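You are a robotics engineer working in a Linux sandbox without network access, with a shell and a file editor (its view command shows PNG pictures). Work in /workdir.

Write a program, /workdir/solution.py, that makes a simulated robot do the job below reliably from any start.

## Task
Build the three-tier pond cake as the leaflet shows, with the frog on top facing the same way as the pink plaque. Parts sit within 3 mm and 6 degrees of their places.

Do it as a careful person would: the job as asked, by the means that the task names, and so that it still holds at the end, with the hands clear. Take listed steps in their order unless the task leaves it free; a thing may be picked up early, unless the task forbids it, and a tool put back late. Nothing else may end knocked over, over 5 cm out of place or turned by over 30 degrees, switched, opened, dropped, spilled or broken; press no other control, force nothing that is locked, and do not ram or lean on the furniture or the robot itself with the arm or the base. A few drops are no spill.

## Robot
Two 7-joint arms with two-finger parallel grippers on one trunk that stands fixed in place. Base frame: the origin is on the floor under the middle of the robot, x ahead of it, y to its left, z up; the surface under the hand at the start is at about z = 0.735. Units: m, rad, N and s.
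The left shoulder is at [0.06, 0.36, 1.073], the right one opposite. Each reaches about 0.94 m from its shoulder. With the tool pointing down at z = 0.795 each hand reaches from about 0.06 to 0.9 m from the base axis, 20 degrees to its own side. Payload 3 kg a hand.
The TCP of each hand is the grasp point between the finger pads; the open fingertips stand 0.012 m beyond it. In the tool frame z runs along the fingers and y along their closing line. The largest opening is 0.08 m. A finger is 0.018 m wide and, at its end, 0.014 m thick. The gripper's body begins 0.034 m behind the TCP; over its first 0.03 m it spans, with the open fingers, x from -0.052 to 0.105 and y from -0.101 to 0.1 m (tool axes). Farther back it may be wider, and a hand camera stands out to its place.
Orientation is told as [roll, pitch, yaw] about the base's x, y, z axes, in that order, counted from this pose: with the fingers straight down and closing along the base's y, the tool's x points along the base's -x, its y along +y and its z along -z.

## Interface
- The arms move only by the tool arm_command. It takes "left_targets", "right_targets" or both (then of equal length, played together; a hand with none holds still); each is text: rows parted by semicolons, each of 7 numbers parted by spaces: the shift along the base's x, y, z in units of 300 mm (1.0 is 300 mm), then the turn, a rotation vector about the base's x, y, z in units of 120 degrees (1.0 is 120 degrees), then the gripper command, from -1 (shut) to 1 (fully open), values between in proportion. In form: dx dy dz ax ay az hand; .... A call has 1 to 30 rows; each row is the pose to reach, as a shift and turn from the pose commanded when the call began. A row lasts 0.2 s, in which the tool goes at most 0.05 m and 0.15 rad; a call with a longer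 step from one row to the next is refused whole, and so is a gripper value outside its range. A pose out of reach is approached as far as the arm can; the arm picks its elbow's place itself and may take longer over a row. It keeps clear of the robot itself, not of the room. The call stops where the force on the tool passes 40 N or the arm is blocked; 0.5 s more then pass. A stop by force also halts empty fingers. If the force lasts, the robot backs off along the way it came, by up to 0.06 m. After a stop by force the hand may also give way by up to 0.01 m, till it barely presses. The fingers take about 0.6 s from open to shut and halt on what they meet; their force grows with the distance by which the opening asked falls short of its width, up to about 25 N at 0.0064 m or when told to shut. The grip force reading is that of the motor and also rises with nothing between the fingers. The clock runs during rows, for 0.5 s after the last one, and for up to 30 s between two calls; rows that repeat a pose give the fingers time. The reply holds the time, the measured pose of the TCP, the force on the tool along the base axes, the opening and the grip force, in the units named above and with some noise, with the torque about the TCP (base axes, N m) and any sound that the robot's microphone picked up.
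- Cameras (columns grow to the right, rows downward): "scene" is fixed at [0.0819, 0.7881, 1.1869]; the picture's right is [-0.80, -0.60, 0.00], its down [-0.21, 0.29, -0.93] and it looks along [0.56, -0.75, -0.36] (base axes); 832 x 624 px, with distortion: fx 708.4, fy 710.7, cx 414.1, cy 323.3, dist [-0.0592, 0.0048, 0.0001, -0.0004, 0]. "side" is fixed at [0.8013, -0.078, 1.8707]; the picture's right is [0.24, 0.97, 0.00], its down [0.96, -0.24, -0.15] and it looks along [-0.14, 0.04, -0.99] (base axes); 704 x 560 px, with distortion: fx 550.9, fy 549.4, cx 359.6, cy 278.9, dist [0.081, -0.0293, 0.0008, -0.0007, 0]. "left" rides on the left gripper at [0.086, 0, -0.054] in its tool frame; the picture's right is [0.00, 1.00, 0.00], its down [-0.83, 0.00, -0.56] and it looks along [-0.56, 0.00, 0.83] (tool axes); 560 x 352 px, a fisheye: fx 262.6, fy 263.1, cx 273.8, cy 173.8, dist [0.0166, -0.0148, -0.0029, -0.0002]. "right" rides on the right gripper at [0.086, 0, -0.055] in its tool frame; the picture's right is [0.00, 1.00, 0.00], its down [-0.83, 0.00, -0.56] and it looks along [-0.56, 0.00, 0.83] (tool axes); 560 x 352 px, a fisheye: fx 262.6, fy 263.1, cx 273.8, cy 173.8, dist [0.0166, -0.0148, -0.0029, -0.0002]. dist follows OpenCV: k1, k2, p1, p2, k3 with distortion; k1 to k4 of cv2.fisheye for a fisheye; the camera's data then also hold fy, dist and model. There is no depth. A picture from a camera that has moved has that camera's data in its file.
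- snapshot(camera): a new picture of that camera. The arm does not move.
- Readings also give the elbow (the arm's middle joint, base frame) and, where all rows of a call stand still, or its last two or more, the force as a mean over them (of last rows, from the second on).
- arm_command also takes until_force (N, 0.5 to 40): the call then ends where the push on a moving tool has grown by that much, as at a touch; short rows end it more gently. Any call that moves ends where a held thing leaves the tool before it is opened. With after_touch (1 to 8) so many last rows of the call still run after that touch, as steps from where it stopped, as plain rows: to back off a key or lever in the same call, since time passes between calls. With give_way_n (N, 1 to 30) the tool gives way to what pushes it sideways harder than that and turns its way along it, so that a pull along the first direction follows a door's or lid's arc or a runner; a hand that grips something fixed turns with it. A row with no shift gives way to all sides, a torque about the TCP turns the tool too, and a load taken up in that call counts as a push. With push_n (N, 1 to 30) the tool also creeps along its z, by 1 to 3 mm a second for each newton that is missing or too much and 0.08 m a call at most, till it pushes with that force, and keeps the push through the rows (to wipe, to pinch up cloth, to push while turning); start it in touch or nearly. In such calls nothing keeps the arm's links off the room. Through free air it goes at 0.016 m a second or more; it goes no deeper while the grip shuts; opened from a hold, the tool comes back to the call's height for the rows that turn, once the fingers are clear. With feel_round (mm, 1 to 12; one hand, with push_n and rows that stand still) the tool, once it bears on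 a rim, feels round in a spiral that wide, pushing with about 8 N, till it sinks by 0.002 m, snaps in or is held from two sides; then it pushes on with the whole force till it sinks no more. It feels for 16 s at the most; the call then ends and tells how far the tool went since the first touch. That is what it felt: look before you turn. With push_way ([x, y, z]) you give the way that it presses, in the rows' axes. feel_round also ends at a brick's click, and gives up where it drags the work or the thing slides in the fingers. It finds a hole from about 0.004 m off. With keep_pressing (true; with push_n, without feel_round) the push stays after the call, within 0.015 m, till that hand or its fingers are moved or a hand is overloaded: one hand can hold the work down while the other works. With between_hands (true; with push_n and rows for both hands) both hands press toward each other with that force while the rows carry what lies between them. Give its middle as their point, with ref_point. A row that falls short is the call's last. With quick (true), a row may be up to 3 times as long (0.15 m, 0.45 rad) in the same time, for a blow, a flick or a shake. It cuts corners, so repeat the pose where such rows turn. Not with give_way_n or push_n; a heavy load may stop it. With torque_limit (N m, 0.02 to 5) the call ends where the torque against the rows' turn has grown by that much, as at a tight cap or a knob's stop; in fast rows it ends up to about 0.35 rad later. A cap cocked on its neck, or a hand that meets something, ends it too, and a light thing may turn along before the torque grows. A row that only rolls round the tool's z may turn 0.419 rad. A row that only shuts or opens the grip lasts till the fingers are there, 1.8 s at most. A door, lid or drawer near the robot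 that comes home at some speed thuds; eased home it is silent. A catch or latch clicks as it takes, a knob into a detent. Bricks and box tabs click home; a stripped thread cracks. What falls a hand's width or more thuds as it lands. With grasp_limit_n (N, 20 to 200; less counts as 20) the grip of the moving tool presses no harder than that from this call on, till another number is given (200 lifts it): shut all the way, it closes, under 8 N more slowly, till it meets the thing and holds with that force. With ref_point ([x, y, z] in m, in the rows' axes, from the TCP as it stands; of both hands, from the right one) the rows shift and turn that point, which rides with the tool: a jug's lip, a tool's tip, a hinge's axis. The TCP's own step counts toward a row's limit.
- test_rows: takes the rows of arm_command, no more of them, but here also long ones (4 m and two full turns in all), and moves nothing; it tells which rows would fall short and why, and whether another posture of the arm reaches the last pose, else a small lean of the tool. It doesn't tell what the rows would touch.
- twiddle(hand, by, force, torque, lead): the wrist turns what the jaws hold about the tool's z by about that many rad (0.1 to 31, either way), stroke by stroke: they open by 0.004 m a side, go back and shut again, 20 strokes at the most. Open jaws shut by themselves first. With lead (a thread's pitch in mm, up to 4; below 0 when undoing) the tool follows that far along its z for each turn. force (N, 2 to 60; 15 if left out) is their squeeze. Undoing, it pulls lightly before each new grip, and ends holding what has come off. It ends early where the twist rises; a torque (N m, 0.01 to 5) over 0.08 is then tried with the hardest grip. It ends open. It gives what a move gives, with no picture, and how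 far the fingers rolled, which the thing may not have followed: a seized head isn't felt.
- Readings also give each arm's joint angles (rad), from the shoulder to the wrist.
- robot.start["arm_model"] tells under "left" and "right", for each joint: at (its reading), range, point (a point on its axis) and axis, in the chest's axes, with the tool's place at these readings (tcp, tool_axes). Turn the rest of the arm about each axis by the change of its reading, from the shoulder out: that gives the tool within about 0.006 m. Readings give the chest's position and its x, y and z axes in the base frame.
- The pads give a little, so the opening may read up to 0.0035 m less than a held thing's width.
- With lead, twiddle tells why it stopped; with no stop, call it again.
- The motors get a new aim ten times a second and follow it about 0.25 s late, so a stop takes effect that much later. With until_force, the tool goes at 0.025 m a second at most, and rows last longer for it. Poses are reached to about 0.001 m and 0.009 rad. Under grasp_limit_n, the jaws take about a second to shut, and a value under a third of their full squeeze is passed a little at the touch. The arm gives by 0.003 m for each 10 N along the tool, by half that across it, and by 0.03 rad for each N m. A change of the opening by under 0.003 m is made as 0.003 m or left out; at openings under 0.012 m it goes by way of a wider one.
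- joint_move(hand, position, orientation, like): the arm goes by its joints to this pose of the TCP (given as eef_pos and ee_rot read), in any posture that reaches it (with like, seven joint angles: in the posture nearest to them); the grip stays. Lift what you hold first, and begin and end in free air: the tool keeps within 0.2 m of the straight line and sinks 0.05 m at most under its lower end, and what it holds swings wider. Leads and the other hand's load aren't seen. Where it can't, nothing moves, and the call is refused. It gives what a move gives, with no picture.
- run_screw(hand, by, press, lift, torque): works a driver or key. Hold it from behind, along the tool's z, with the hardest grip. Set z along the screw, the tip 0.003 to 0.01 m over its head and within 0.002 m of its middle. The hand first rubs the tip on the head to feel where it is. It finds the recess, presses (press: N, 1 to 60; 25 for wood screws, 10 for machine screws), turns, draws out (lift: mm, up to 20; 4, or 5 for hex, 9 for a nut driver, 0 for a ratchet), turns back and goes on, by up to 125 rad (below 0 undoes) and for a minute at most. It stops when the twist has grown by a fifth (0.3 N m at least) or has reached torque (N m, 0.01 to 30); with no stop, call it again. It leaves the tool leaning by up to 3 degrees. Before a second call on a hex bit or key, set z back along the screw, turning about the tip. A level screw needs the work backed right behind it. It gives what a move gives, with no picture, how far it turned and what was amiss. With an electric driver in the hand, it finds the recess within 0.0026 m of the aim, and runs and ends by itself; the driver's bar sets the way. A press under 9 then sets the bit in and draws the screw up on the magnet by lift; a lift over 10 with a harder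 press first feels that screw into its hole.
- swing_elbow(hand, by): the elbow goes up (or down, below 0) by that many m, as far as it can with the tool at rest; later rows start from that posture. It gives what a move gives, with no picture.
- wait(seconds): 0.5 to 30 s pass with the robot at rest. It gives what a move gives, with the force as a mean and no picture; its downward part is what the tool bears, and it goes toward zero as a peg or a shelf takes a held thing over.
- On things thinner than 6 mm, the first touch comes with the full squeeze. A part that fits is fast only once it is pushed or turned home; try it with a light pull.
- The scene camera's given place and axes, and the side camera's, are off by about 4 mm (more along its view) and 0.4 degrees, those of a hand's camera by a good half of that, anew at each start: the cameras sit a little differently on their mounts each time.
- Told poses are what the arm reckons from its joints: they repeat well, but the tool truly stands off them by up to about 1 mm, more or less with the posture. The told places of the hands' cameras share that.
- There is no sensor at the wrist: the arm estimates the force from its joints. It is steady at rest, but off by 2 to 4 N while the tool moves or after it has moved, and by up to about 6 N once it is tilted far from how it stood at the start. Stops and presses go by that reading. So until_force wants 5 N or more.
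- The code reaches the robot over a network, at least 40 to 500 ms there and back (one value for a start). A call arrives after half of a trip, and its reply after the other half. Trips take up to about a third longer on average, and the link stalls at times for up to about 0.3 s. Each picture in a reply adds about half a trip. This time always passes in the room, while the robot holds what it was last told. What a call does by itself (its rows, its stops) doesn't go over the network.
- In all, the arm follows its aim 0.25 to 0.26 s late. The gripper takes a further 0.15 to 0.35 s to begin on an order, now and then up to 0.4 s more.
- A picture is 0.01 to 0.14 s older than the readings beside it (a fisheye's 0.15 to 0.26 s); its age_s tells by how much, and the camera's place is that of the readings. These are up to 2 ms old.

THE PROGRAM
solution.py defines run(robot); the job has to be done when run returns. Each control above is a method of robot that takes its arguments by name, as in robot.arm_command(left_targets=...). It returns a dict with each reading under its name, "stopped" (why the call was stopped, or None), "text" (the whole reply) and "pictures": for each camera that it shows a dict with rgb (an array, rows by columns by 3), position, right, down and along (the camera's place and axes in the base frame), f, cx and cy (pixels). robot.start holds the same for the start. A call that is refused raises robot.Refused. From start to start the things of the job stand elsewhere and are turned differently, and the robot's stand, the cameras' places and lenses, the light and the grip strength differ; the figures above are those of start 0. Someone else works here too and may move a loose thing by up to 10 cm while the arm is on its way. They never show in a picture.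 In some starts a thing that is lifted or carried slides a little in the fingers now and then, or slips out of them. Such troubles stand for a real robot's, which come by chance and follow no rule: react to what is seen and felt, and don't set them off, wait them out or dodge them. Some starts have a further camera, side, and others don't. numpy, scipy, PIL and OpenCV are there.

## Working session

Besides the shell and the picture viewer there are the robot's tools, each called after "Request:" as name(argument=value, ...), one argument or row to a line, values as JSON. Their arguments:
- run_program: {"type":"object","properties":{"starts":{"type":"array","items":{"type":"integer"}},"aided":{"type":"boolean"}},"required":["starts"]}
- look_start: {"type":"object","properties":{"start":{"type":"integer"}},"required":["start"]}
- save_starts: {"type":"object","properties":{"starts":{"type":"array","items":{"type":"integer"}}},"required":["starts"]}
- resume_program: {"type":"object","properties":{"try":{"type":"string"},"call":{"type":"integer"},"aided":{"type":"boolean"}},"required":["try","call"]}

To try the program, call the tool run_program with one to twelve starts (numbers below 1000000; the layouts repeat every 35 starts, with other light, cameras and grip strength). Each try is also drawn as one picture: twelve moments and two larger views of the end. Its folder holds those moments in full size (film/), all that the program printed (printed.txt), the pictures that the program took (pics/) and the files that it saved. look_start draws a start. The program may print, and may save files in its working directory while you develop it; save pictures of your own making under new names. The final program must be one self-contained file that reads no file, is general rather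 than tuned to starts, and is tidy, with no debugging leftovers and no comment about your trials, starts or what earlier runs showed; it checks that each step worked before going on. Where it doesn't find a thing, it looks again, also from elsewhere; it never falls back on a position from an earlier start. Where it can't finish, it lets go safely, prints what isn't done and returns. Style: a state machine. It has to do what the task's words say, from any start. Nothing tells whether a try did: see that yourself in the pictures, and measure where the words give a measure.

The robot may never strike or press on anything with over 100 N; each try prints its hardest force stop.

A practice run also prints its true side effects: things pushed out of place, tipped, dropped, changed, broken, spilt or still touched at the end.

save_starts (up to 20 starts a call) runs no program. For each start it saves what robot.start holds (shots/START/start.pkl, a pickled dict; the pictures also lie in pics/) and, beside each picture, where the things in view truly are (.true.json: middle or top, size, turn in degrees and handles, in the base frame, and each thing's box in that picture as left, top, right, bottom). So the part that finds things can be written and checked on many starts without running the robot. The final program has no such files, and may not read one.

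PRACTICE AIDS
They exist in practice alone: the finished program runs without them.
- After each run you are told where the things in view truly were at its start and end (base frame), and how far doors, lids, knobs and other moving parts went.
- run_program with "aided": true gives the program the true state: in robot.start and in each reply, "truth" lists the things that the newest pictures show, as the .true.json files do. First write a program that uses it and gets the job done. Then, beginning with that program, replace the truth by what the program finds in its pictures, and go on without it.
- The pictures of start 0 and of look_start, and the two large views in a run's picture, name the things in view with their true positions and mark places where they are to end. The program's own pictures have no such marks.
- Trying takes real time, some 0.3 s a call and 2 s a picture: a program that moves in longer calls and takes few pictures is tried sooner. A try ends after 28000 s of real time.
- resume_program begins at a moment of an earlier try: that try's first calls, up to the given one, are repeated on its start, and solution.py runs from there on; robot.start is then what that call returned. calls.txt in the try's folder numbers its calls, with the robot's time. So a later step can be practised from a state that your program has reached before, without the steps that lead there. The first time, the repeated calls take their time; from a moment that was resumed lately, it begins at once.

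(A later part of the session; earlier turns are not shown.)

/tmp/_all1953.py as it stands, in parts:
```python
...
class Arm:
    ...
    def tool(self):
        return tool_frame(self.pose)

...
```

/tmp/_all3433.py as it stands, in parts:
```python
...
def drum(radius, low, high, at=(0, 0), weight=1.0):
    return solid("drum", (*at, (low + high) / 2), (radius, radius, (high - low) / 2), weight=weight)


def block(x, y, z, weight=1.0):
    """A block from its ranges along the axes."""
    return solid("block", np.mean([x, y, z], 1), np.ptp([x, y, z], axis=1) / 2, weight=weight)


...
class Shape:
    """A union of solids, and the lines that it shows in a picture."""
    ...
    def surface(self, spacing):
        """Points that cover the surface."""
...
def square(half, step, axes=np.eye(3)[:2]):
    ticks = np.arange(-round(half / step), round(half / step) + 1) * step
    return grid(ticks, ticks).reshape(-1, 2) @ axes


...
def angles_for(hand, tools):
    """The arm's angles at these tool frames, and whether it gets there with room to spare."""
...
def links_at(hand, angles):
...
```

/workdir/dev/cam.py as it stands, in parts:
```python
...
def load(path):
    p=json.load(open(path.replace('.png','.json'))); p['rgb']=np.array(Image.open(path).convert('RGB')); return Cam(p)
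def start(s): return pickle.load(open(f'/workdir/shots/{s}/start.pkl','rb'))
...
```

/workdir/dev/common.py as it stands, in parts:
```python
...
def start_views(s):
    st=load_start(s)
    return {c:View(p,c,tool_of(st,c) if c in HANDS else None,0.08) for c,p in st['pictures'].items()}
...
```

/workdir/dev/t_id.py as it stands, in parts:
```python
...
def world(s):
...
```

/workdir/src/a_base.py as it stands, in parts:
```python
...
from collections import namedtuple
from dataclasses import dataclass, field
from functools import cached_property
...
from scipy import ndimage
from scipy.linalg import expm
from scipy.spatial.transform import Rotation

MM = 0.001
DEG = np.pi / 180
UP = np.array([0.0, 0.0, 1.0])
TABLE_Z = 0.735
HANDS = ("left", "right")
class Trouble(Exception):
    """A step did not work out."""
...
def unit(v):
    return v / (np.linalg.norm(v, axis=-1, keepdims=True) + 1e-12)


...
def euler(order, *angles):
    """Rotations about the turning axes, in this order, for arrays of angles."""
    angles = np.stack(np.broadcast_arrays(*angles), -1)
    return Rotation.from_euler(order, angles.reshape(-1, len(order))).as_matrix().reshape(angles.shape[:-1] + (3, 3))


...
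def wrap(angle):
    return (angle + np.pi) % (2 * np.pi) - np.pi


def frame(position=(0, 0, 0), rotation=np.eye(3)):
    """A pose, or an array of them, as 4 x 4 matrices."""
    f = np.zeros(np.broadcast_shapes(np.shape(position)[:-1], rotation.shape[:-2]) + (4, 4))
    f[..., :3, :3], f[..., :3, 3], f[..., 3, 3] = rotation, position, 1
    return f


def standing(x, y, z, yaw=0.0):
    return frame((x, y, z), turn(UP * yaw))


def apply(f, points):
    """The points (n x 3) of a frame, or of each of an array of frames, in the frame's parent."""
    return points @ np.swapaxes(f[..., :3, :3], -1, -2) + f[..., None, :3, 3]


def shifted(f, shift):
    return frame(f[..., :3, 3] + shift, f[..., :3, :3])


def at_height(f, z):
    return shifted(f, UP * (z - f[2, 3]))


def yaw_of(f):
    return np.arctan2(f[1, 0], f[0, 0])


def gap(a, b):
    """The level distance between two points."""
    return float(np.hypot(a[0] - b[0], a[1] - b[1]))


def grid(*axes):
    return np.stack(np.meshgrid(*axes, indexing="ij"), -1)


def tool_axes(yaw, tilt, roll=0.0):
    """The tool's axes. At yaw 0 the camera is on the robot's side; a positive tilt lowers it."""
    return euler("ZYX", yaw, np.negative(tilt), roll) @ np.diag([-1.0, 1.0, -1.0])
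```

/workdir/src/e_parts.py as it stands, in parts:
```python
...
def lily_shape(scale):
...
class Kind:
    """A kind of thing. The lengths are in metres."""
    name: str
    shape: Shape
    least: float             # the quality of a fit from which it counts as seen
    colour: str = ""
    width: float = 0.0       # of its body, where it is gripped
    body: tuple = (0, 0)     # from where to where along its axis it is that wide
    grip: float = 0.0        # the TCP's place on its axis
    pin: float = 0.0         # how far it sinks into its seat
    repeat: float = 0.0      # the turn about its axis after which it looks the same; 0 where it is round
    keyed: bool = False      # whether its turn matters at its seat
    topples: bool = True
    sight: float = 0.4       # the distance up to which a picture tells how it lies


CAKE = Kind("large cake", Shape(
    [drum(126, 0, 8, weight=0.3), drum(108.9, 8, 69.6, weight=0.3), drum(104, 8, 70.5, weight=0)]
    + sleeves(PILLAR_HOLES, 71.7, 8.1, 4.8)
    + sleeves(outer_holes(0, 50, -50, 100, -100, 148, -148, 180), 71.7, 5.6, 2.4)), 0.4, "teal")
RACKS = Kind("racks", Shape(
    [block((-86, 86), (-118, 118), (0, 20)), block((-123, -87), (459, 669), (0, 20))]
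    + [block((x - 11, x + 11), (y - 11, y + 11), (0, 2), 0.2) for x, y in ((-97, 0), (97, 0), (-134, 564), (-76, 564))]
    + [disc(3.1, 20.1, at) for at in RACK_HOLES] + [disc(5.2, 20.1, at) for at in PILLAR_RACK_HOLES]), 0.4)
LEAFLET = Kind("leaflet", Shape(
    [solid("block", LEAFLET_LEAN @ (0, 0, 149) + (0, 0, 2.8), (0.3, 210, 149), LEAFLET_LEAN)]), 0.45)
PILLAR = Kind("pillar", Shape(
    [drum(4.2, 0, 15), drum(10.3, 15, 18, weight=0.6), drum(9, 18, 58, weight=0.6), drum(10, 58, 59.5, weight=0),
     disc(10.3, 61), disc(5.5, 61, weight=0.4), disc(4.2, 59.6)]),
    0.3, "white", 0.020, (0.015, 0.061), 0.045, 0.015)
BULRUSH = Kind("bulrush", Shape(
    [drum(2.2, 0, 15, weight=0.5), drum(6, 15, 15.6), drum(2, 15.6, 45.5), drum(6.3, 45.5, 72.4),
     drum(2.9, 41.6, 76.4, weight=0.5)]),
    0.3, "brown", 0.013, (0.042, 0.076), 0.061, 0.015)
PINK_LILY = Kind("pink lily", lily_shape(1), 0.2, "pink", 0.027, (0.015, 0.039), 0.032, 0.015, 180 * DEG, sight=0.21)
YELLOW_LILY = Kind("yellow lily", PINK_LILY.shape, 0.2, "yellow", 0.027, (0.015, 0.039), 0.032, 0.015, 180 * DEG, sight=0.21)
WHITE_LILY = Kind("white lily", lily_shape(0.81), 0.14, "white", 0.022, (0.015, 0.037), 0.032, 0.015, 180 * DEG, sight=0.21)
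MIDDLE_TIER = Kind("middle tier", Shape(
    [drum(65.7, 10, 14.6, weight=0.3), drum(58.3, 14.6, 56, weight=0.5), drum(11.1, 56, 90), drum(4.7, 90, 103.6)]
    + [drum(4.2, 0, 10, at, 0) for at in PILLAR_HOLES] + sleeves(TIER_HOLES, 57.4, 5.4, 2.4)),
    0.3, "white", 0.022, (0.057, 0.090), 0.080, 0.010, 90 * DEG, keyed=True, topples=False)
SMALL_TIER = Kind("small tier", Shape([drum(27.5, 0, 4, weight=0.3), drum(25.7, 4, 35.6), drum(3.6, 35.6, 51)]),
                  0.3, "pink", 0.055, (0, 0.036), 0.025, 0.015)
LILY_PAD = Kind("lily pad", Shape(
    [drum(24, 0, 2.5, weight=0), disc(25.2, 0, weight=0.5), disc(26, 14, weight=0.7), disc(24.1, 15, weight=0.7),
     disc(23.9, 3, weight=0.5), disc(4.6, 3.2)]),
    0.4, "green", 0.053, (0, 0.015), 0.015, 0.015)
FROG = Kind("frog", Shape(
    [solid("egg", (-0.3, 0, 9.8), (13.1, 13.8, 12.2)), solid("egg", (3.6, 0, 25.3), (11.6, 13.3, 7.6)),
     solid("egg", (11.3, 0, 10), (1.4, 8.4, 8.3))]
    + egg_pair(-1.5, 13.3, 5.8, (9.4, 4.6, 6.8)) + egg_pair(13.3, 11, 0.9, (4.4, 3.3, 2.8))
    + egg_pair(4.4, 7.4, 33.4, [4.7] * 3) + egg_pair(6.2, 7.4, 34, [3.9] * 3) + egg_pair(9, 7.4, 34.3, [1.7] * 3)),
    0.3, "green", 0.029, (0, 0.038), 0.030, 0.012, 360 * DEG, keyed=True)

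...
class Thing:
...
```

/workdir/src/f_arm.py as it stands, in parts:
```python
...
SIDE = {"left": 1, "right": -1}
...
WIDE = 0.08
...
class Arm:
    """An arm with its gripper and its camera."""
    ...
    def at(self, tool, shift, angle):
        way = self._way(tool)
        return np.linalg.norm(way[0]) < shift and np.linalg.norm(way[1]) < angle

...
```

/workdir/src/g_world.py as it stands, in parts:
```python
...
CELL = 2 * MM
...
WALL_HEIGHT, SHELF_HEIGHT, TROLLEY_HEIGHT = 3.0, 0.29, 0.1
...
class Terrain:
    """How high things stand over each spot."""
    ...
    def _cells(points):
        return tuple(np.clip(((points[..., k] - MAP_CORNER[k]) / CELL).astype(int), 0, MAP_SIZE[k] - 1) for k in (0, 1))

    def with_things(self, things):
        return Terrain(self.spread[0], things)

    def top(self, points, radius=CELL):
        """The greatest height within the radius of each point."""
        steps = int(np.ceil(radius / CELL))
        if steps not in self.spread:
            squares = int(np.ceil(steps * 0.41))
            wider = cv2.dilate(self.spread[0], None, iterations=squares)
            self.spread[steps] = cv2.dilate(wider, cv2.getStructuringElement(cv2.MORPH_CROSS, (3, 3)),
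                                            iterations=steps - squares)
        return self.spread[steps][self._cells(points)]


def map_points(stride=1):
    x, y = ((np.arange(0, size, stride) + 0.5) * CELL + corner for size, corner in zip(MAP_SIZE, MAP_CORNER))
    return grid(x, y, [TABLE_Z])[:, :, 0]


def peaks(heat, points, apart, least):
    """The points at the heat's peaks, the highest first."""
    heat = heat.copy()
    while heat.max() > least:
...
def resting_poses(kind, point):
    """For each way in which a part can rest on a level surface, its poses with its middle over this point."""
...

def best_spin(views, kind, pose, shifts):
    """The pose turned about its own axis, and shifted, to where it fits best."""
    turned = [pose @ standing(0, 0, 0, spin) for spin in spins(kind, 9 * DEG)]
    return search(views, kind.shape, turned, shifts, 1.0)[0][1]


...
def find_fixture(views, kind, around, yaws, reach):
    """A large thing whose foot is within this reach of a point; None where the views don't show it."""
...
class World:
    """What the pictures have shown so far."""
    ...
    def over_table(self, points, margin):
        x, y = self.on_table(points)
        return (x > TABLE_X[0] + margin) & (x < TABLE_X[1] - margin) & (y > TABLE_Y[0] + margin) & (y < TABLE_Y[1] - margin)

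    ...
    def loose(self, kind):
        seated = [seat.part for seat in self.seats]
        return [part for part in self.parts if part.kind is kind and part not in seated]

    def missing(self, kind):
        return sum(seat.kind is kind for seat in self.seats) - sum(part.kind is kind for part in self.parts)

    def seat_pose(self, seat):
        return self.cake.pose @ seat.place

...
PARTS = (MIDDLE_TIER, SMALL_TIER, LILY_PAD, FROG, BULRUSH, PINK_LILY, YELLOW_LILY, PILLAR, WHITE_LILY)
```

```bash
cd /workdir; cat > src/h_plan.py <<'E'


# ---------------------------------------------------------------- room to move

# The hand in its tool frame.
FINGER = Shape([block((-9, 9), (0, 14), (-6, 12)), block((-10, 10), (4, 20), (-16, -6)),
                block((-11, 11), (8, 26), (-34, -16))]).surface(5 * MM)
PALM = Shape([block((-22, 22), (-102, 102), (-110, -34)), block((-52, -22), (-25, 25), (-82, -43)),
              block((75, 112), (-15, 15), (-82, -50)), block((22, 80), (-8, 8), (-105, -65))]).surface(9 * MM)
CUFF = Shape([drum(50, -170, -105), block((-25, 25), (-95, 95), (-170, -105))]).surface(18 * MM)
CAMERA = np.array([0.086, 0, -0.054])
CAMERA_SIGHT = np.array([-np.sin(22 * DEG), 0, np.cos(22 * DEG)])
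TRUNK_X = 0.14
PARKED = {"left": frame((0.40, 0.48, 1.10), tool_axes(0, 0)), "right": frame((0.42, -0.36, 1.10), tool_axes(0, 0))}
OTHER = dict(zip(HANDS, HANDS[::-1]))
BALL_RADII = np.array([0.06, 0.065, 0.06, 0.05, 0.065, 0.065, 0.13])


def fingers(opening):
    one = FINGER + (0, opening / 2, 0)
    return np.r_[one, one * (1, -1, 1)]


def arm_balls(hand, links):
    """The middles of the balls that cover an arm from its wrist to its elbow."""
    along, outward = links.fore_axes[..., 0], SIDE[hand] * links.fore_axes[..., 1]
    return np.stack([links.flange, links.wrist, links.wrist + 0.07 * outward, links.wrist + 0.06 * outward - 0.12 * along,
                     (2 * links.wrist + links.elbow) / 3, (links.wrist + 2 * links.elbow) / 3, links.elbow], -2)


def outer_points(hand, links):
    """Points along the whole of an arm and its hand."""
    return np.concatenate([arm_balls(hand, links), apply(links.tool, grid([0.02], [-0.07, 0.07], [-0.06])[0, :, 0])], -2)


def blocked_sight(terrain, eyes, point):
    """From which of these eyes something stands in the way to the point."""
    line = point + np.linspace(0.1, 0.9, 24)[:, None] * (eyes[..., None, :] - point)
    return (line[..., 2] < terrain.top(line)).any(-1)


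class Space:
    """The room that an arm has while the other is parked. Only the fingers may come near the target."""

    def __init__(self, hand, terrain, target=None):
        self.hand, self.others = hand, terrain
        self.terrain = terrain.with_things([target]) if target else terrain
        other = OTHER[hand]
        self.parked = outer_points(other, links_at(other, angles_for(other, PARKED[other])[0]))

    def _arm_clear(self, angles):
        links = links_at(self.hand, angles)
        balls = arm_balls(self.hand, links)
        clear = (balls[:, :-1, 0] - BALL_RADII[:-1] > TRUNK_X).all(1)
        for ball, radius in zip(balls.swapaxes(0, 1), BALL_RADII):
            clear &= ball[:, 2] - radius > self.terrain.top(ball, radius + 0.02)
        apart = np.linalg.norm(outer_points(self.hand, links)[:, :, None] - self.parked, axis=-1)
        return clear & (apart.min((1, 2)) > 0.17)

    def hand_clear(self, tools, opening, beside=0.0, over=0.0):
        """Which of the tool frames leave the hand its least gaps to all things, and so much more beside and over them."""
        clear = np.ones(len(tools), bool)
        for terrain, points, radius, height in ((self.others, fingers(opening), 4 * MM, 1.2 * MM),
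                                                (self.terrain, CUFF, 16 * MM, 8 * MM), (self.terrain, PALM, 8 * MM, 3 * MM)):
            clear[clear] = terrain.under(apply(tools[clear], points), radius + beside, height + over)
        return clear

    def rate(self, tools, opening, watched):
        """How awkward each tool frame is for working at the watched point; infinite where it won't do."""
        angles, fit = angles_for(self.hand, tools)
        if fit.any():
            fit[fit] = self._arm_clear(angles[fit])
            fit[fit] = self.hand_clear(tools[fit], opening)
        costs = np.full(len(tools), np.inf)
        if fit.any():
            tools, angles = tools[fit], angles[fit]
            raised, reached = angles_for(self.hand, shifted(tools, UP * 0.12))
            eyes = apply(tools, CAMERA[None])[:, 0] + UP * HOVER
            costs[fit] = (np.where(reached & (abs(raised - angles).max(1) < 0.9), 0, np.inf)
                          + 0.2 * abs(angles[:, 3]) + 0.05 * abs(angles[:, 5]) + 0.5 * (angles[:, 4] < 0.5)
                          + 3 * np.maximum(0.7 - angles[:, 1] - angles[:, 2], 0)
                          + 0.4 * ~self.hand_clear(tools, opening, 4 * MM) + 0.4 * ~self.hand_clear(tools, opening, 10 * MM)
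                          + 2 * blocked_sight(self.others, eyes, watched))
        return costs

    def passable(self, first, last, opening, load):
        """Whether the arm's joints may go straight from the first angles to the last, with these points in the hand."""
        angles = np.linspace(first, last, int(abs(last - first).max() / 0.05) + 3)
        tools = links_at(self.hand, angles).tool
        return (self._arm_clear(angles).all() and self.hand_clear(tools, opening).all()
                and self.terrain.under(apply(tools, np.r_[load, fingers(opening), PALM]), 18 * MM, 15 * MM, but_walls=True).all())

    def route(self, start, goal, opening, load):
        """The arm's angles along a way from over the start to over the goal."""
        for bends in ((0, 0), (0, 1), (1, 0), (1, 1), (2, 2)):
            for rise in (0, 0.03, 0.06, 0.1, 0.14, 0.19, 0.25, 0.32):
                level = min(start[2, 3], goal[2, 3]) + rise
                ends = [at_height(end, max(end[2, 3], level)) for end in (start, goal)]
                ways = [self._inward(end)[:bend + 1] for end, bend in zip(ends, bends)]
                angles, reached = angles_for(self.hand, np.array(ways[0] + ways[1][:2][::-1]))
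                if reached[1:].all() and all(self.passable(*leg, opening, load) for leg in zip(angles, angles[1:])):
                    return ends, angles
        raise Trouble(f"there is no free way for the {self.hand} arm")

    def _inward(self, tool):
        """The tool frame, one that is drawn toward the middle of the arm's range, and that middle."""
        middle = frame((0.5, SIDE[self.hand] * 0.22, 1.08), tool_axes(0, 0))
        return [tool, shifted(tool, 0.12 * unit((middle - tool)[:3, 3] * (1, 1, 0))), middle]


# ---------------------------------------------------------------- plans

YAWS = np.arange(24) * 15 * DEG
SPINS = frame(rotation=euler("Z", YAWS))
TILTS = np.array([0, -12, 12, -24, 22, 29, -36, 36, -44, -50]) * DEG
HOVER = 0.045


@dataclass
class Move:
    """Taking a part with the tool at one frame and letting it go at another: at a seat, or on the table."""
    cost: float
    hand: str
    part: Thing
    pick: np.ndarray
    place: np.ndarray
    opening: float
    seat: Seat = None


def tilt_cost(tilt):
    return abs(tilt) * (1.5 if tilt > 0 else 1.0)


def picks(space, part, skews=(0,)):
    """For each tilt of the tool, its frames round the part, their costs and the opening. A skew grips a lying part askew."""
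    kind, axis = part.kind, part.pose[:3, 2]
    for tilt, skew in itertools.product(TILTS, skews if part.lying else (0,)):
        length = kind.body[1]
        point = part.pose[:3, 3] + axis * (length / 2 if abs(skew) > 1 else kind.grip)
        tips = 0.012 * np.cos(tilt) + 0.009 * abs(np.sin(tilt))
        point[2] = max(point[2], space.others.top(part.middle) + tips + 2 * MM)
        opening = GRIP_PLAY + (length if abs(skew) > 1 else kind.width + (length - kind.body[0]) * abs(np.sin(skew)))
        for yaws in np.arctan2(axis[1], axis[0]) + skew + np.array([[0], [np.pi]]) if part.lying else [yaw_of(part.pose) + YAWS]:
            tools = frame(point, tool_axes(yaws, tilt))
            costs = space.rate(tools, opening, part.middle + UP * kind.width / 2) + tilt_cost(tilt) + 2 * abs(skew)
            if opening <= WIDE and np.isfinite(costs).any():
                yield tools, costs, opening


def seat_places(space, seat, goal, hold):
    """The tool's frames, and their costs, that put a part held like this into its seat, for each turn of it."""
    tools = goal @ SPINS @ hold
    return tools, space.rate(tools, seat.kind.width + GRIP_PLAY, goal[:3, 3] + UP * (seat.kind.pin + 4 * MM))


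def allowed_turns(kind):
    """Which of the 24 turns of a part leave it right for its seat."""
    return np.cos(2 * np.pi * YAWS / kind.repeat) > 0.9999 if kind.keyed else np.ones(len(YAWS), bool)


class Planner:
    """Chooses grips, places and viewpoints. The luck in its choices keeps it from repeating a plan that has failed."""

    def __init__(self, world, arms, luck=0.0, seed=0):
        self.world, self.arms, self.luck, self.random = world, arms, luck, np.random.default_rng(seed)

    def _spaces(self, part, but):
        terrain = self.world.terrain(but=[but])
        return [Space(hand, terrain, part) for hand in HANDS]

    def _extra(self, hand, shape):
        return self.luck * self.random.random(shape) + 0.2 * self.arms[hand].at(PARKED[hand], 0.01, 0.1)

    def direct(self, part, seats, stands_for=None):
        """The best move that takes the part straight to one of these seats, or None."""
        best, kind = None, part.kind
        for space in self._spaces(part, stands_for or part):
            for tools, costs, opening in picks(space, part):
                hold = np.linalg.inv(part.pose) @ tools[0]
                if hold[2, 2] > -0.35 or best and costs.min() > best.cost:
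                    continue
                turns = np.arange(len(YAWS)) - np.arange(len(tools))[:, None]
                for seat in seats:
                    places, place_costs = seat_places(space, seat, self.world.seat_pose(seat), hold)
                    total = np.where(allowed_turns(kind)[turns], costs[:, None] + place_costs, np.inf)
                    total += self._extra(space.hand, total.shape)
                    pick, place = np.unravel_index(total.argmin(), total.shape)
                    if total[pick, place] < (best.cost if best else np.inf):
                        best = Move(total[pick, place], space.hand, part, tools[pick], places[place], opening, seat)
        return best

    def free_spots(self, part):
        """The roomiest spots of the table."""
        points = map_points(2)
        bare = self.world.terrain(but=[part]).top(points) < TABLE_Z + 1 * MM
        room = ndimage.distance_transform_edt(bare) * 2 * CELL
        handy = np.minimum(room, 0.13) - 0.1 * np.hypot(points[..., 0] - 0.55, abs(points[..., 1]) - 0.25)
        usable = self.world.over_table(points, 0.04 + part.kind.width / 2) & (room > 0.02 + part.kind.width / 2)
        return list(itertools.islice(peaks((handy + 1) * usable, points, 0.09, 0), 6))

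    def set_downs(self, space, part, tool, opening, spots):
        """Ways to put a part, held by the tool at this frame, on the table: cost, tool frame and the part as it will rest."""
        kind, grip = part.kind, np.linalg.inv(tool) @ part.pose
        now = np.arcsin(np.clip(-tool[2, 0], -1, 1))
        for spot, tilt in itertools.product(spots, np.r_[now, TILTS[abs(TILTS - now) > 1]]):
            tools = frame(rotation=tool_axes(YAWS[::2], tilt))
            pose = tools[0] @ grip
            if 0.27 < abs(pose[2, 2]) < 0.99 or not kind.topples and pose[2, 2] < 0.99:
                continue
            low = min(apply(pose, kind.shape.hull)[:, 2].min() + kind.fringe * (abs(pose[2, 2]) < 0.5),
                      apply(tools[0], fingers(opening))[:, 2].min() - 2 * MM)
            middles = apply(tools @ grip, UP[None] * np.mean(kind.body))[:, 0]
            tools = shifted(tools, spot - middles * (1, 1, 0) - UP * low)
            costs = space.rate(tools, opening, spot + UP * 0.02) + tilt_cost(tilt)
            for index in np.argsort(costs)[:np.isfinite(costs).sum()]:
                yield costs[index], tools[index], at_rest(Thing(kind, tools[index] @ grip))

    def _table_moves(self, part):
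        """Moves that put the part on a free spot, each with the part as it will rest there."""
        spots = [spot for spot in self.free_spots(part)]
        options = [(costs.min(), space, tools[costs.argmin()], opening) for space in self._spaces(part, part)
                   for tools, costs, opening in picks(space, part, np.array([0, 25, -25, 90]) * DEG)]
        options.sort(key=lambda option: option[0] + self._extra(option[1].hand, ()))
        for pick_cost, space, pick, opening in options:
            for cost, place, rested in self.set_downs(Space(space.hand, space.others), part, pick, opening, spots):
                yield Move(pick_cost + cost, space.hand, part, pick, place, opening), rested

    def by_the_table(self, part, seats):
        """A move to the table from where the part can go straight to a seat, or None."""
        tried, found = [], []
        for move, rested in self._table_moves(part):
            upside_down = not rested.upright and not rested.lying
            if not upside_down and not any(alike(rested, other, 0.02, 25 * DEG) for other in tried):
                tried.append(rested)
                onward = self.direct(rested, seats, stands_for=part)
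                found += [(move.cost + onward.cost + rested.upright, move)] if onward else []
            if len(found) > 3 or len(tried) > 40:
                break
        return min(found, key=lambda item: item[0])[1] if found else None

    def aside(self, part):
        """A move of the part to a free spot elsewhere, or None."""
        return next((move for move, rested in self._table_moves(part) if gap(rested.middle, part.middle) > 0.06), None)

    def next_move(self, seats):
        """A move toward filling one of these seats. Parts that don't stand go first, while the cake has most room."""
        parts = [part for kind in PARTS if any(seat.kind is kind for seat in seats) for part in self.world.loose(kind)]
        parts.sort(key=lambda part: min(gap(part.middle, arm.tool[:3, 3]) + arm.at(PARKED[hand], 0.01, 0.1)
                                        for hand, arm in self.arms.items()))
        for group in ([part for part in parts if not part.upright], [part for part in parts if part.upright]):
            for way, part in itertools.product((self.direct, self.by_the_table), group):
                move = way(part, [seat for seat in seats if seat.kind is part.kind])
                if move:
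                    return move
        others = [other for kind in PARTS for other in self.world.loose(kind) if other not in parts]
        near = [other for other in others if any(gap(other.middle, part.middle) < 0.15 for part in parts)]
        near.sort(key=lambda other: min(gap(other.middle, part.middle) for part in parts))
        return next(filter(None, map(self.aside, parts + near)), None)

    def viewpoint(self, point, distance, terrain, sights, hands=HANDS, yaw=None):
        """The hand and the tool frame from which to look at a point from about this distance, or None."""
        yaws, tilts, farther = grid(YAWS, np.array([0, -15, 15, 28]) * DEG, [1, 1.15, 1.3]).reshape(-1, 3).T
        axes = tool_axes(yaws, tilts)
        eyes = point - (distance * farther)[:, None] * (axes @ CAMERA_SIGHT)
        tools, best = frame(eyes - axes @ CAMERA, axes), (np.inf, None)
        hidden = np.any([blocked_sight(sights, eyes, point + shift) for shift in square(0.01, 0.01)[::2]], 0)
        for hand in hands:
            turned = abs(wrap(yaws - (yaw_of(self.arms[hand].tool) + np.pi if yaw is None else yaw)))
            costs = (abs(tilts) * 2 + (farther - 1) * 5 + turned * (0.2 if yaw is None else 1.5) + 3 * self._extra(hand, len(tools))
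                     + np.where(hidden, np.inf, 0) + 4 * max(-SIDE[hand] * point[1], 0))
            space = Space(hand, terrain)
            for some in np.array_split(np.argsort(costs), 8):
                if costs[some[0]] < best[0]:
                    total = costs[some] + space.rate(tools[some], WIDE, None)
                    best = min(best, (total.min(), (hand, tools[some[total.argmin()]])), key=lambda item: item[0])
        return best[1]
E
python - <<'E'
p='/workdir/src/h_plan.py'; s=open(p).read()
s=s.replace('''                          + 2 * blocked_sight(self.others, eyes, watched))''','''                          + (0 if watched is None else 2 * blocked_sight(self.others, eyes, watched)))''')
s=s.replace("def rate(self, tools, opening, watched):","def rate(self, tools, opening, watched=None):").replace("WIDE, None)","WIDE)")
s=s.replace("spots = [spot for spot in self.free_spots(part)]","spots = self.free_spots(part)")
s=s.replace("HOVER = 0.045\n","HOVER = 0.045\nGRIP_PLAY = 0.012\n")
s=s.replace('''        return (self._arm_clear(angles).all() and self.hand_clear(tools, opening).all()
                and self.terrain.under(apply(tools, np.r_[load, fingers(opening), PALM]), 18 * MM, 15 * MM, but_walls=True).all())
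''','''        return (self._arm_clear(angles).all() and self.hand_clear(tools, opening).all()
                and self.terrain.low.under(apply(tools, np.r_[load, fingers(opening), PALM]), 18 * MM, 15 * MM).all())
''')
s=s.replace('''    def hand_clear(self, tools, opening, beside=0.0, over=0.0):
        """Which of the tool frames leave the hand its least gaps to all things, and so much more beside and over them."""''','''    def hand_clear(self, tools, opening, beside=0.0):
        """Which of the tool frames leave the hand its least gaps to all things, and so much more beside them."""''').replace("radius + beside, height + over)","radius + beside, height)")
open(p,'w').write(s)
p='/workdir/src/g_world.py'; s=open(p).read()
s=s.replace('''        return self.spread[steps][self._cells(points)]
''','''        return self.spread[steps][self._cells(points)]

    def under(self, points, radius, height):
        """For each set of points, whether all within the radius lies at least this far under them."""
        return (points[..., 2] - self.top(points, radius) > height).all(-1)

    @cached_property
    def low(self):
        """The terrain without the wall."""
        return Terrain(np.where(self.spread[0] < WALL_HEIGHT, self.spread[0], np.float32(TABLE_Z)))
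''')
s=s.replace('''def best_spin(''','''def at_rest(part):
    """The part as it comes to rest on the table when it is let go just over it."""
    poses = [pose for way in resting_poses(part.kind, np.r_[part.middle[:2], TABLE_Z]) for pose in way]
    return Thing(part.kind, max(poses, key=lambda pose: (pose[:3, :3] * part.pose[:3, :3]).sum(0) @ (1, 1, 50)))


def alike(part, other, shift, angle):
    """Whether two poses of a part agree as far as gripping and seating it goes."""
    columns = [0, 2] if part.kind.keyed else [2]
    return (np.linalg.norm(part.middle - other.middle) < shift
            and (part.pose[:3, columns] * other.pose[:3, columns]).sum(0).min() > np.cos(angle))


def best_spin(''')
open(p,'w').write(s)
p='/workdir/src/e_parts.py'; s=open(p).read()
s=s.replace('''    sight: float = 0.4       # the distance up to which a picture tells how it lies
''','''    sight: float = 0.36      # the distance up to which a picture tells how it lies
    fringe: float = 0.0      # how far soft tips stand out from its body
''')
s=s.replace('''Kind("pink lily", lily_shape(1), 0.2, "pink", 0.027, (0.015, 0.039), 0.032, 0.015, 180 * DEG, sight=0.21)''','''Kind("pink lily", lily_shape(1), 0.36, "pink", 0.027, (0.015, 0.039), 0.032, 0.015, 180 * DEG,
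                 sight=0.21, fringe=0.0055)''')
s=s.replace('''YELLOW_LILY = Kind("yellow lily", PINK_LILY.shape, 0.2, "yellow", 0.027, (0.015, 0.039), 0.032, 0.015, 180 * DEG, sight=0.21)''','''YELLOW_LILY = replace(PINK_LILY, name="yellow lily", colour="yellow")''')
s=s.replace('''Kind("white lily", lily_shape(0.81), 0.14, "white", 0.022, (0.015, 0.037), 0.032, 0.015, 180 * DEG, sight=0.21)''','''Kind("white lily", lily_shape(0.81), 0.24, "white", 0.022, (0.015, 0.037), 0.032, 0.015, 180 * DEG,
                  sight=0.19, fringe=0.0043)''')
s=s.replace('0.3, "white", 0.020','0.5, "white", 0.020').replace('0.3, "brown"','0.5, "brown"').replace('0.3, "white", 0.022, (0.057','0.4, "white", 0.022, (0.057')
s=s.replace('0.3, "pink", 0.055','0.42, "pink", 0.055').replace('0.4, "green", 0.053','0.55, "green", 0.053').replace('0.3, "green", 0.029, (0, 0.038)','0.45, "green", 0.031, (0, 0.038)')
open(p,'w').write(s)
p='/workdir/src/a_base.py'; s=open(p).read()
s=s.replace("import dataclass, field","import dataclass, replace")
open(p,'w').write(s)
E
cat > dev/layouts.py <<'E'
from common import *
NAME={'cake pillar':PILLAR,'lily pad':LILY_PAD,'middle cake tier':MIDDLE_TIER,'pink sugar lily':PINK_LILY,'small cake tier':SMALL_TIER,'sugar frog':FROG,'white sugar lily':WHITE_LILY,'yellow sugar lily':YELLOW_LILY}
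def true_thing(t,flip=False):
    kind=NAME[t['name']]; h=t['size'][2]
    R=euler('ZY',(t['yaw']+90+180*flip)*DEG,t['tilt']*DEG) if t['tilt']>5 else euler('Z',(t['yaw']-90)*DEG)
    return Thing(kind,frame(np.array(t['centre'])-R[:,2]*h/2,R))
def true_world(s,flip=False):
    T=load_truth(s); c=[t for t in T if 'large' in t['name']][0]
    cake=Thing(CAKE,standing(*c['centre'][:2],TABLE_Z,(c['yaw']-90)*DEG))
    f=f'/tmp/fix{s}.pkl'
    if not os.path.exists(f):
        V=[v for k,v in start_views(s).items()]
        racks=find_fixture(V,RACKS,cake.pose[:3,3]+[0,-0.285,0],[0],0.05)
        rp=racks.pose if racks else standing(*(cake.pose[:2,3]+[0,-0.285]),TABLE_Z)
        leaf=find_fixture(V,LEAFLET,rp[:3,3]+[0.19,0.03,0],np.arange(-20,21,4)*DEG,0.05)
        print(s,'racks',racks and np.round((rp-cake.pose)[:2,3]*1000),'leaf',leaf and (np.round((leaf.pose-rp)[:2,3]*1000),round(yaw_of(leaf.pose)/DEG)))
        pickle.dump((rp,leaf.pose if leaf else shifted(rp,[0.2,0.02,0])),open(f,'wb'))
    r,l=pickle.load(open(f,'rb'))
    W=World(cake,Thing(RACKS,r),Thing(LEAFLET,l))
    W.parts=[true_thing(t,flip) for t in T if t['name'] in NAME]
    W.parts+=[Thing(BULRUSH,r@standing(0.064,y,0.006)) for y in(-0.096,-0.032,0.032)]
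    return W
if __name__=='__main__':
    for s in range(35):
        W=true_world(s); print(s,'missing',{k.name:W.missing(k) for k in PARTS if W.missing(k)})
E
cd dev; export OPENBLAS_NUM_THREADS=1; time python layouts.py
```

```text
0 racks [  -0. -287.] leaf (array([192.,  24.]), 0)
0 missing {'pink lily': 1, 'white lily': 1}
1 racks [   2. -280.] leaf (array([199.,  62.]), -6)
1 missing {'pink lily': 1, 'white lily': 1}
2 racks [  15. -290.] leaf (array([195.,  35.]), 3)
2 missing {'pink lily': 1, 'white lily': 1}
3 racks [  -2. -285.] leaf (array([190.,  23.]), 9)
3 missing {'pink lily': 1, 'white lily': 1}
4 racks [   1. -263.] leaf (array([220.,  44.]), 0)
4 missing {'pink lily': 1, 'white lily': 1}
5 racks [   0. -289.] leaf (array([171.,  57.]), 2)
5 missing {'pink lily': 1, 'white lily': 1}
6 racks [  21. -276.] leaf (array([182.,  47.]), -3)
6 missing {'pink lily': 1, 'white lily': 1}
7 racks [   4. -285.] leaf (array([231.,  52.]), -1)
7 missing {'pink lily': 1, 'white lily': 1}
8 racks [  -1. -284.] leaf (array([211.,  26.]), 3)
8 missing {'pink lily': 1, 'white lily': 1}
9 racks [  -2. -281.] leaf (array([207.,  53.]), -7)
9 missing {'pink lily': 1, 'white lily': 1}
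10 racks [   7. -286.] leaf (array([225.,  39.]), 7)
10 missing {'pink lily': 1, 'white lily': 1}
11 racks [  -3. -289.] leaf (array([180.,  54.]), -4)
11 missing {'pink lily': 1, 'white lily': 1}
12 racks [   5. -287.] leaf (array([187.,  70.]), -13)
12 missing {'pink lily': 1, 'white lily': 1}
13 racks [   4. -268.] leaf (array([194.,  66.]), -1)
13 missing {'pink lily': 1, 'white lily': 1}
14 racks [  -0. -283.] leaf (array([186.,   1.]), 1)
14 missing {'pink lily': 1, 'white lily': 1}
15 racks [   5. -277.] leaf (array([174.,  59.]), -1)
15 missing {'pink lily': 1, 'white lily': 1}
16 racks [   1. -309.] leaf (array([213.,  34.]), 12)
16 missing {'pink lily': 1, 'white lily': 1}
17 racks [  -3. -286.] leaf (array([165.,  41.]), -4)
17 missing {'pink lily': 1, 'white lily': 1}
18 racks [  10. -286.] leaf (array([156., -25.]), 0)
18 missing {'pink lily': 1, 'white lily': 1}
19 racks [  57. -281.] leaf (array([210.,  37.]), 4)
19 missing {'pink lily': 1, 'white lily': 1}
20 racks [   1. -283.] leaf (array([166.,  18.]), 2)
20 missing {'pink lily': 1, 'white lily': 1}
21 racks [  -0. -280.] leaf (array([214.,  17.]), 14)
21 missing {'pink lily': 1, 'white lily': 1}
22 racks [   1. -287.] leaf (array([184.,  68.]), -9)
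22 missing {'pink lily': 1, 'white lily': 1}
23 racks [  -0. -264.] leaf (array([158.,  34.]), 3)
23 missing {'pink lily': 1, 'white lily': 1}
24 racks [  -1. -286.] leaf (array([209.,  62.]), -2)
24 missing {'pink lily': 1, 'white lily': 1}
25 racks [  -1. -284.] leaf (array([189.,  38.]), -4)
25 missing {'pink lily': 1, 'white lily': 1}
26 racks [  -0. -284.] leaf (array([152.,   3.]), 1)
26 missing {'pink lily': 1, 'white lily': 1}
27 racks [  14. -286.] leaf (array([225.,  61.]), 3)
27 missing {'pink lily': 1, 'white lily': 1}
28 racks [  18. -261.] leaf (array([208.,  26.]), 6)
28 missing {'pink lily': 1, 'white lily': 1}
29 racks [  -2. -286.] leaf (array([191.,  38.]), -9)
29 missing {'pink lily': 1, 'white lily': 1}
30 racks [  -2. -287.] leaf (array([186.,  36.]), 0)
30 missing {'pink lily': 1, 'white lily': 1}
31 racks [  13. -272.] leaf (array([217.,  56.]), -4)
31 missing {'pink lily': 1, 'white lily': 1}
32 racks [  -1. -286.] leaf (array([206.,  57.]), -11)
32 missing {'pink lily': 1, 'white lily': 1}
33 racks [  -1. -283.] leaf (array([197.,   5.]), 9)
33 missing {'pink lily': 1, 'white lily': 1}
34 racks [  -1. -289.] leaf (array([167., -10.]), 4)
34 missing {'pink lily': 1, 'white lily': 1}
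real	1m0.755s
user	0m59.678s
sys	0m1.123s
```

```bash
cd /workdir/dev; cat > t_plan.py <<'E'
from layouts import *
cv2.setNumThreads(1)
class FakeArm:
    def __init__(s,h): s.hand=h; s.tool=PARKED[h]
    _way=Arm._way; at=Arm.at
def tilt(t): return np.degrees(np.arcsin(-t[2,0]))
def scatter(W,kind,rng,lying):
    ter=W.terrain()
    while True:
        p=W.racks.pose[:3,3]+[rng.uniform(-0.2,0.12),rng.uniform(-0.22,0.3),0]
        if ter.top(p,0.035)<TABLE_Z+0.001 and np.hypot(*p[:2])<0.92:
            ways=list(resting_poses(kind,p)); w=ways[int(lying)]
            W.parts.append(Thing(kind,w[rng.integers(len(w))])); return
def sim(s,flip,verbose=False):
    W=true_world(s,flip); rng=np.random.default_rng(s+100*flip)
    for k in (PINK_LILY,WHITE_LILY): scatter(W,k,rng,rng.random()<0.4)
    arms={h:FakeArm(h) for h in HANDS}; notes=[]; t0=time.time(); tr=0; worst=0
    for n in range(40):
        open_=[x for x in W.seats if not x.part]
        if not open_: break
        seats=[x for x in open_ if x.step==open_[0].step]
        m=Planner(W,arms).next_move(seats)
        if not m:
            notes.append(f'NOPLAN step {seats[0].step} '+str([(np.round((p.middle-W.cake.pose[:3,3])[:2]*1000),round(p.pose[2,2]),np.round(p.pose[:2,2],1)) for k in {x.kind for x in seats} for p in W.loose(k)])+str([np.round(x.place[:2,3]*1000) for x in seats])); break
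        part=m.part; grip=np.linalg.inv(m.pick)@part.pose; arm=arms[m.hand]; o=arms[OTHER[m.hand]]
        t1=time.time()
        try:
            if not o.at(PARKED[o.hand],0.01,0.1): Space(o.hand,W.terrain()).route(o.tool,PARKED[o.hand],0.05,np.zeros((0,3))); o.tool=PARKED[o.hand]
            _,a=Space(m.hand,W.terrain()).route(arm.tool,shifted(m.pick,UP*HOVER),m.opening,np.zeros((0,3)))
            _,b=Space(m.hand,W.terrain(but=[part])).route(m.pick,shifted(m.place,UP*HOVER),m.opening,apply(grip,part.kind.shape.hull))
            if len(a)>2 or len(b)>2: notes.append(f'via{len(a)}{len(b)}')
        except Trouble as e: notes.append(f'NOROUTE {part.kind.name}')
        tr+=time.time()-t1
        arm.tool=shifted(m.place,UP*HOVER)
        line=f'{part.kind.name} ax{part.pose[2,2]:.0f} {m.hand[0]} t{tilt(m.pick):.0f}/{tilt(m.place):.0f} c{m.cost:.1f}'+('' if m.seat else ' TABLE')
        if verbose: print(line,np.round(part.middle*1000),np.round(m.place[:3,3]*1000))
        if not m.seat or m.cost>2.5 or not part.upright: notes.append(line)
        part.pose=m.place@grip
        if m.seat: m.seat.part=part
        else: part.pose=at_rest(part).pose
    print(s,flip,f'{n} moves {time.time()-t0:.0f}s (routes {tr:.0f})','; '.join(notes),flush=True)
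if __name__=='__main__':
    a=sys.argv[1:]
    for s in [int(x) for x in a[1:]]: sim(s,int(a[0]),len(a)==2)
E
export OPENBLAS_NUM_THREADS=1; python t_plan.py 0 0
```

```text
pillar ax1 l t-12/-12 c0.5 [541. 418. 773.] [655. -10. 836.]
pillar ax1 l t-12/-12 c0.2 [497. 270. 773.] [655.  50. 836.]
pillar ax1 l t-36/-36 c2.0 [910. 291. 773.] [715.  50. 836.]
pillar ax1 l t-0/-0 c0.2 [826. 407. 773.] [715. -10. 836.]
bulrush ax1 r t-0/-0 c0.5 [ 749. -235.  800.] [760. -27. 852.]
bulrush ax1 r t-12/-12 c0.5 [ 749. -299.  800.] [773.  20. 852.]
bulrush ax1 r t22/22 c1.3 [ 749. -363.  800.] [760.  67. 852.]
pink lily ax1 l t-0/-0 c0.0 [511. -97. 763.] [597.  20. 823.]
pink lily ax1 r t-0/-0 c0.2 [505. 100. 763.] [700. -67. 823.]
yellow lily ax1 r t-12/-12 c0.3 [478. -34. 763.] [628.  87. 823.]
yellow lily ax1 r t-12/-12 c0.4 [ 528. -259.  763.] [628. -47. 823.]
pink lily ax1 r t-36/-36 c1.4 TABLE [ 571. -465.  762.] [ 505. -195.  767.]
pink lily ax1 l t-0/-0 c0.2 [ 505. -195.  762.] [700. 107. 823.]
middle tier ax1 l t-0/-0 c0.0 [726. 274. 808.] [685.  20. 922.]
white lily ax1 r t-36/-36 c1.5 [ 675. -135.  761.] [685. -22. 916.]
white lily ax1 r t-0/-0 c0.0 [501. 183. 761.] [643.  20. 916.]
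white lily ax1 r t-0/-0 c0.2 [ 822. -387.  761.] [685.  62. 916.]
white lily ax1 r t-24/-24 c1.0 TABLE [ 684. -443.  761.] [ 501. -195.  767.]
white lily ax1 l t-0/-0 c0.0 [ 501. -195.  761.] [727.  20. 916.]
small tier ax1 l t22/22 c1.2 [875. 168. 753.] [685.  20. 957.]
lily pad ax1 l t-12/-12 c0.4 [660. 436. 742.] [685.  20. 984.]
frog ax1 r t-12/-12 c0.4 [ 540. -346.  754.] [ 685.   20. 1001.]
0 0 22 moves 7s (routes 3) NOROUTE pillar; NOROUTE bulrush; NOROUTE bulrush; NOROUTE bulrush; NOROUTE pink lily; NOROUTE pink lily; NOROUTE yellow lily; NOROUTE yellow lily; NOROUTE pink lily; pink lily ax1 r t-36/-36 c1.4 TABLE; NOROUTE pink lily; NOROUTE middle tier; NOROUTE white lily; NOROUTE white lily; NOROUTE white lily; NOROUTE white lily; white lily ax1 r t-24/-24 c1.0 TABLE; NOROUTE white lily; NOROUTE small tier; NOROUTE lily pad; NOROUTE frog
```

```bash
cd /workdir; python - <<'E'
p='/workdir/src/h_plan.py'; s=open(p).read()
old=s[s.index('    def direct(self'):s.index('    def free_spots')]
new='''    def direct(self, part, seats, stands_for=None):
        """For each of these seats to which the part can go straight, the best move."""
        best = {}
        for space in self._spaces(part, stands_for or part):
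            for tools, costs, opening in picks(space, part):
                hold = np.linalg.inv(part.pose) @ tools[0]
                allowed = allowed_turns(part.kind)[np.arange(len(YAWS)) - np.arange(len(tools))[:, None]]
                for seat in seats:
                    least = best[seat].cost if seat in best else np.inf
                    if hold[2, 2] < -0.35 and costs.min() < least:
                        places, place_costs = seat_places(space, seat, self.world.seat_pose(seat), hold)
                        total = np.where(allowed, costs[:, None] + place_costs + self._extra(space.hand, allowed.shape), np.inf)
                        pick, place = np.unravel_index(total.argmin(), total.shape)
                        if total[pick, place] < least:
                            best[seat] = Move(total[pick, place], space.hand, part, tools[pick], places[place], opening, seat)
        return best

'''
s=s.replace(old,new)
s=s.replace('''                onward = self.direct(rested, seats, stands_for=part)
                found += [(move.cost + onward.cost + rested.upright, move)] if onward else []
''','''                onward = [other.cost for other in self.direct(rested, seats, stands_for=part).values()]
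                found += [(move.cost + min(onward) + rested.upright, move)] if onward else []
''')
old=s[s.index('    def next_move(self'):s.index('        others = [other for kind')]
new='''    def _shared_out(self, parts, seats):
        """The direct moves with which most of the parts get a seat each, at the least cost."""
        options = [self.direct(part, [seat for seat in seats if seat.kind is part.kind]) for part in parts]
        costs = [[moves[seat].cost if seat in moves else 100 for seat in seats] for moves in options]
        return [options[row][seats[column]] for row, column in zip(*linear_sum_assignment(costs)) if costs[row][column] < 100]

    def next_move(self, seats):
        """A move toward filling one of these seats. The hardest go first, while the cake has most room."""
        parts = [part for kind in PARTS if any(seat.kind is kind for seat in seats) for part in self.world.loose(kind)]
        moves = self._shared_out(parts, seats)
        stuck = [part for part in parts if all(move.part is not part for move in moves)]
        for part in stuck:
            if not (part.upright and moves) and (move := self.by_the_table(part, [s for s in seats if s.kind is part.kind])):
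                return move
        if moves:
            return max(moves, key=lambda move: move.cost + 5 * (not move.part.upright) - 4 * self._extra(move.hand, ()))
'''
s=s.replace(old,new)
open(p,'w').write(s)
p='/workdir/src/a_base.py'; s=open(p).read()
s=s.replace("from scipy.linalg import expm\n","from scipy.linalg import expm\nfrom scipy.optimize import linear_sum_assignment\n")
open(p,'w').write(s)
E
cd dev; cat > t_r.py <<'E'
from t_plan import *
W=true_world(0); sp=Space('right',W.terrain())
a=frame((0.749,-0.235,0.85),tool_axes(0,0)); b=frame((0.76,-0.027,0.9),tool_axes(0.5,0))
for z in (0.9,0.95,1.0,1.05):
    ang,ok=angles_for('right',np.array([at_height(a,z),at_height(b,z)])); A=np.linspace(*ang,6); T=links_at('right',A).tool
    print(z,ok,sp._arm_clear(A),sp.hand_clear(T,0.04),sp.terrain.low.under(apply(T,np.r_[fingers(0.04),PALM]),0.018,0.015),T[:,:3,3].round(3)[[0,-1]])
print(len(FINGER),len(PALM),len(CUFF))
for h in HANDS: 
    A=angles_for(h,PARKED[h][None])[0]; print(Space(h,W.terrain())._arm_clear(A),arm_balls(h,links_at(h,A)).round(2))
E
python t_r.py
```

```text
0.9 [ True  True] [ True  True  True  True  True  True] [ True  True  True  True  True  True] [ True  True  True  True  True  True] [[ 0.749 -0.235  0.9  ]
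 [ 0.76  -0.027  0.9  ]]
0.95 [ True  True] [ True  True  True  True  True  True] [ True  True  True  True  True  True] [ True  True  True  True  True  True] [[ 0.749 -0.235  0.95 ]
 [ 0.76  -0.027  0.95 ]]
1.0 [ True False] [ True  True  True  True  True  True] [ True  True  True  True  True  True] [ True  True  True  True  True  True] [[ 0.749 -0.235  1.   ]
 [ 0.76  -0.027  1.   ]]
1.05 [ True False] [ True  True  True  True  True  True] [ True  True  True  True  True  True] [ True  True  True  True  True  True] [[ 0.749 -0.235  1.05 ]
 [ 0.76  -0.027  1.05 ]]
292 1120 392
[False] [[[ 0.4   0.48  1.31]
  [ 0.32  0.45  1.31]
  [ 0.29  0.52  1.31]
  [ 0.19  0.47  1.35]
  [ 0.2   0.41  1.33]
  [ 0.07  0.37  1.36]
  [-0.05  0.32  1.38]]]
[False] [[[ 0.42 -0.36  1.31]
  [ 0.33 -0.36  1.31]
  [ 0.33 -0.43  1.31]
  [ 0.22 -0.42  1.35]
  [ 0.2  -0.36  1.33]
  [ 0.07 -0.36  1.36]
  [-0.05 -0.36  1.38]]]
```

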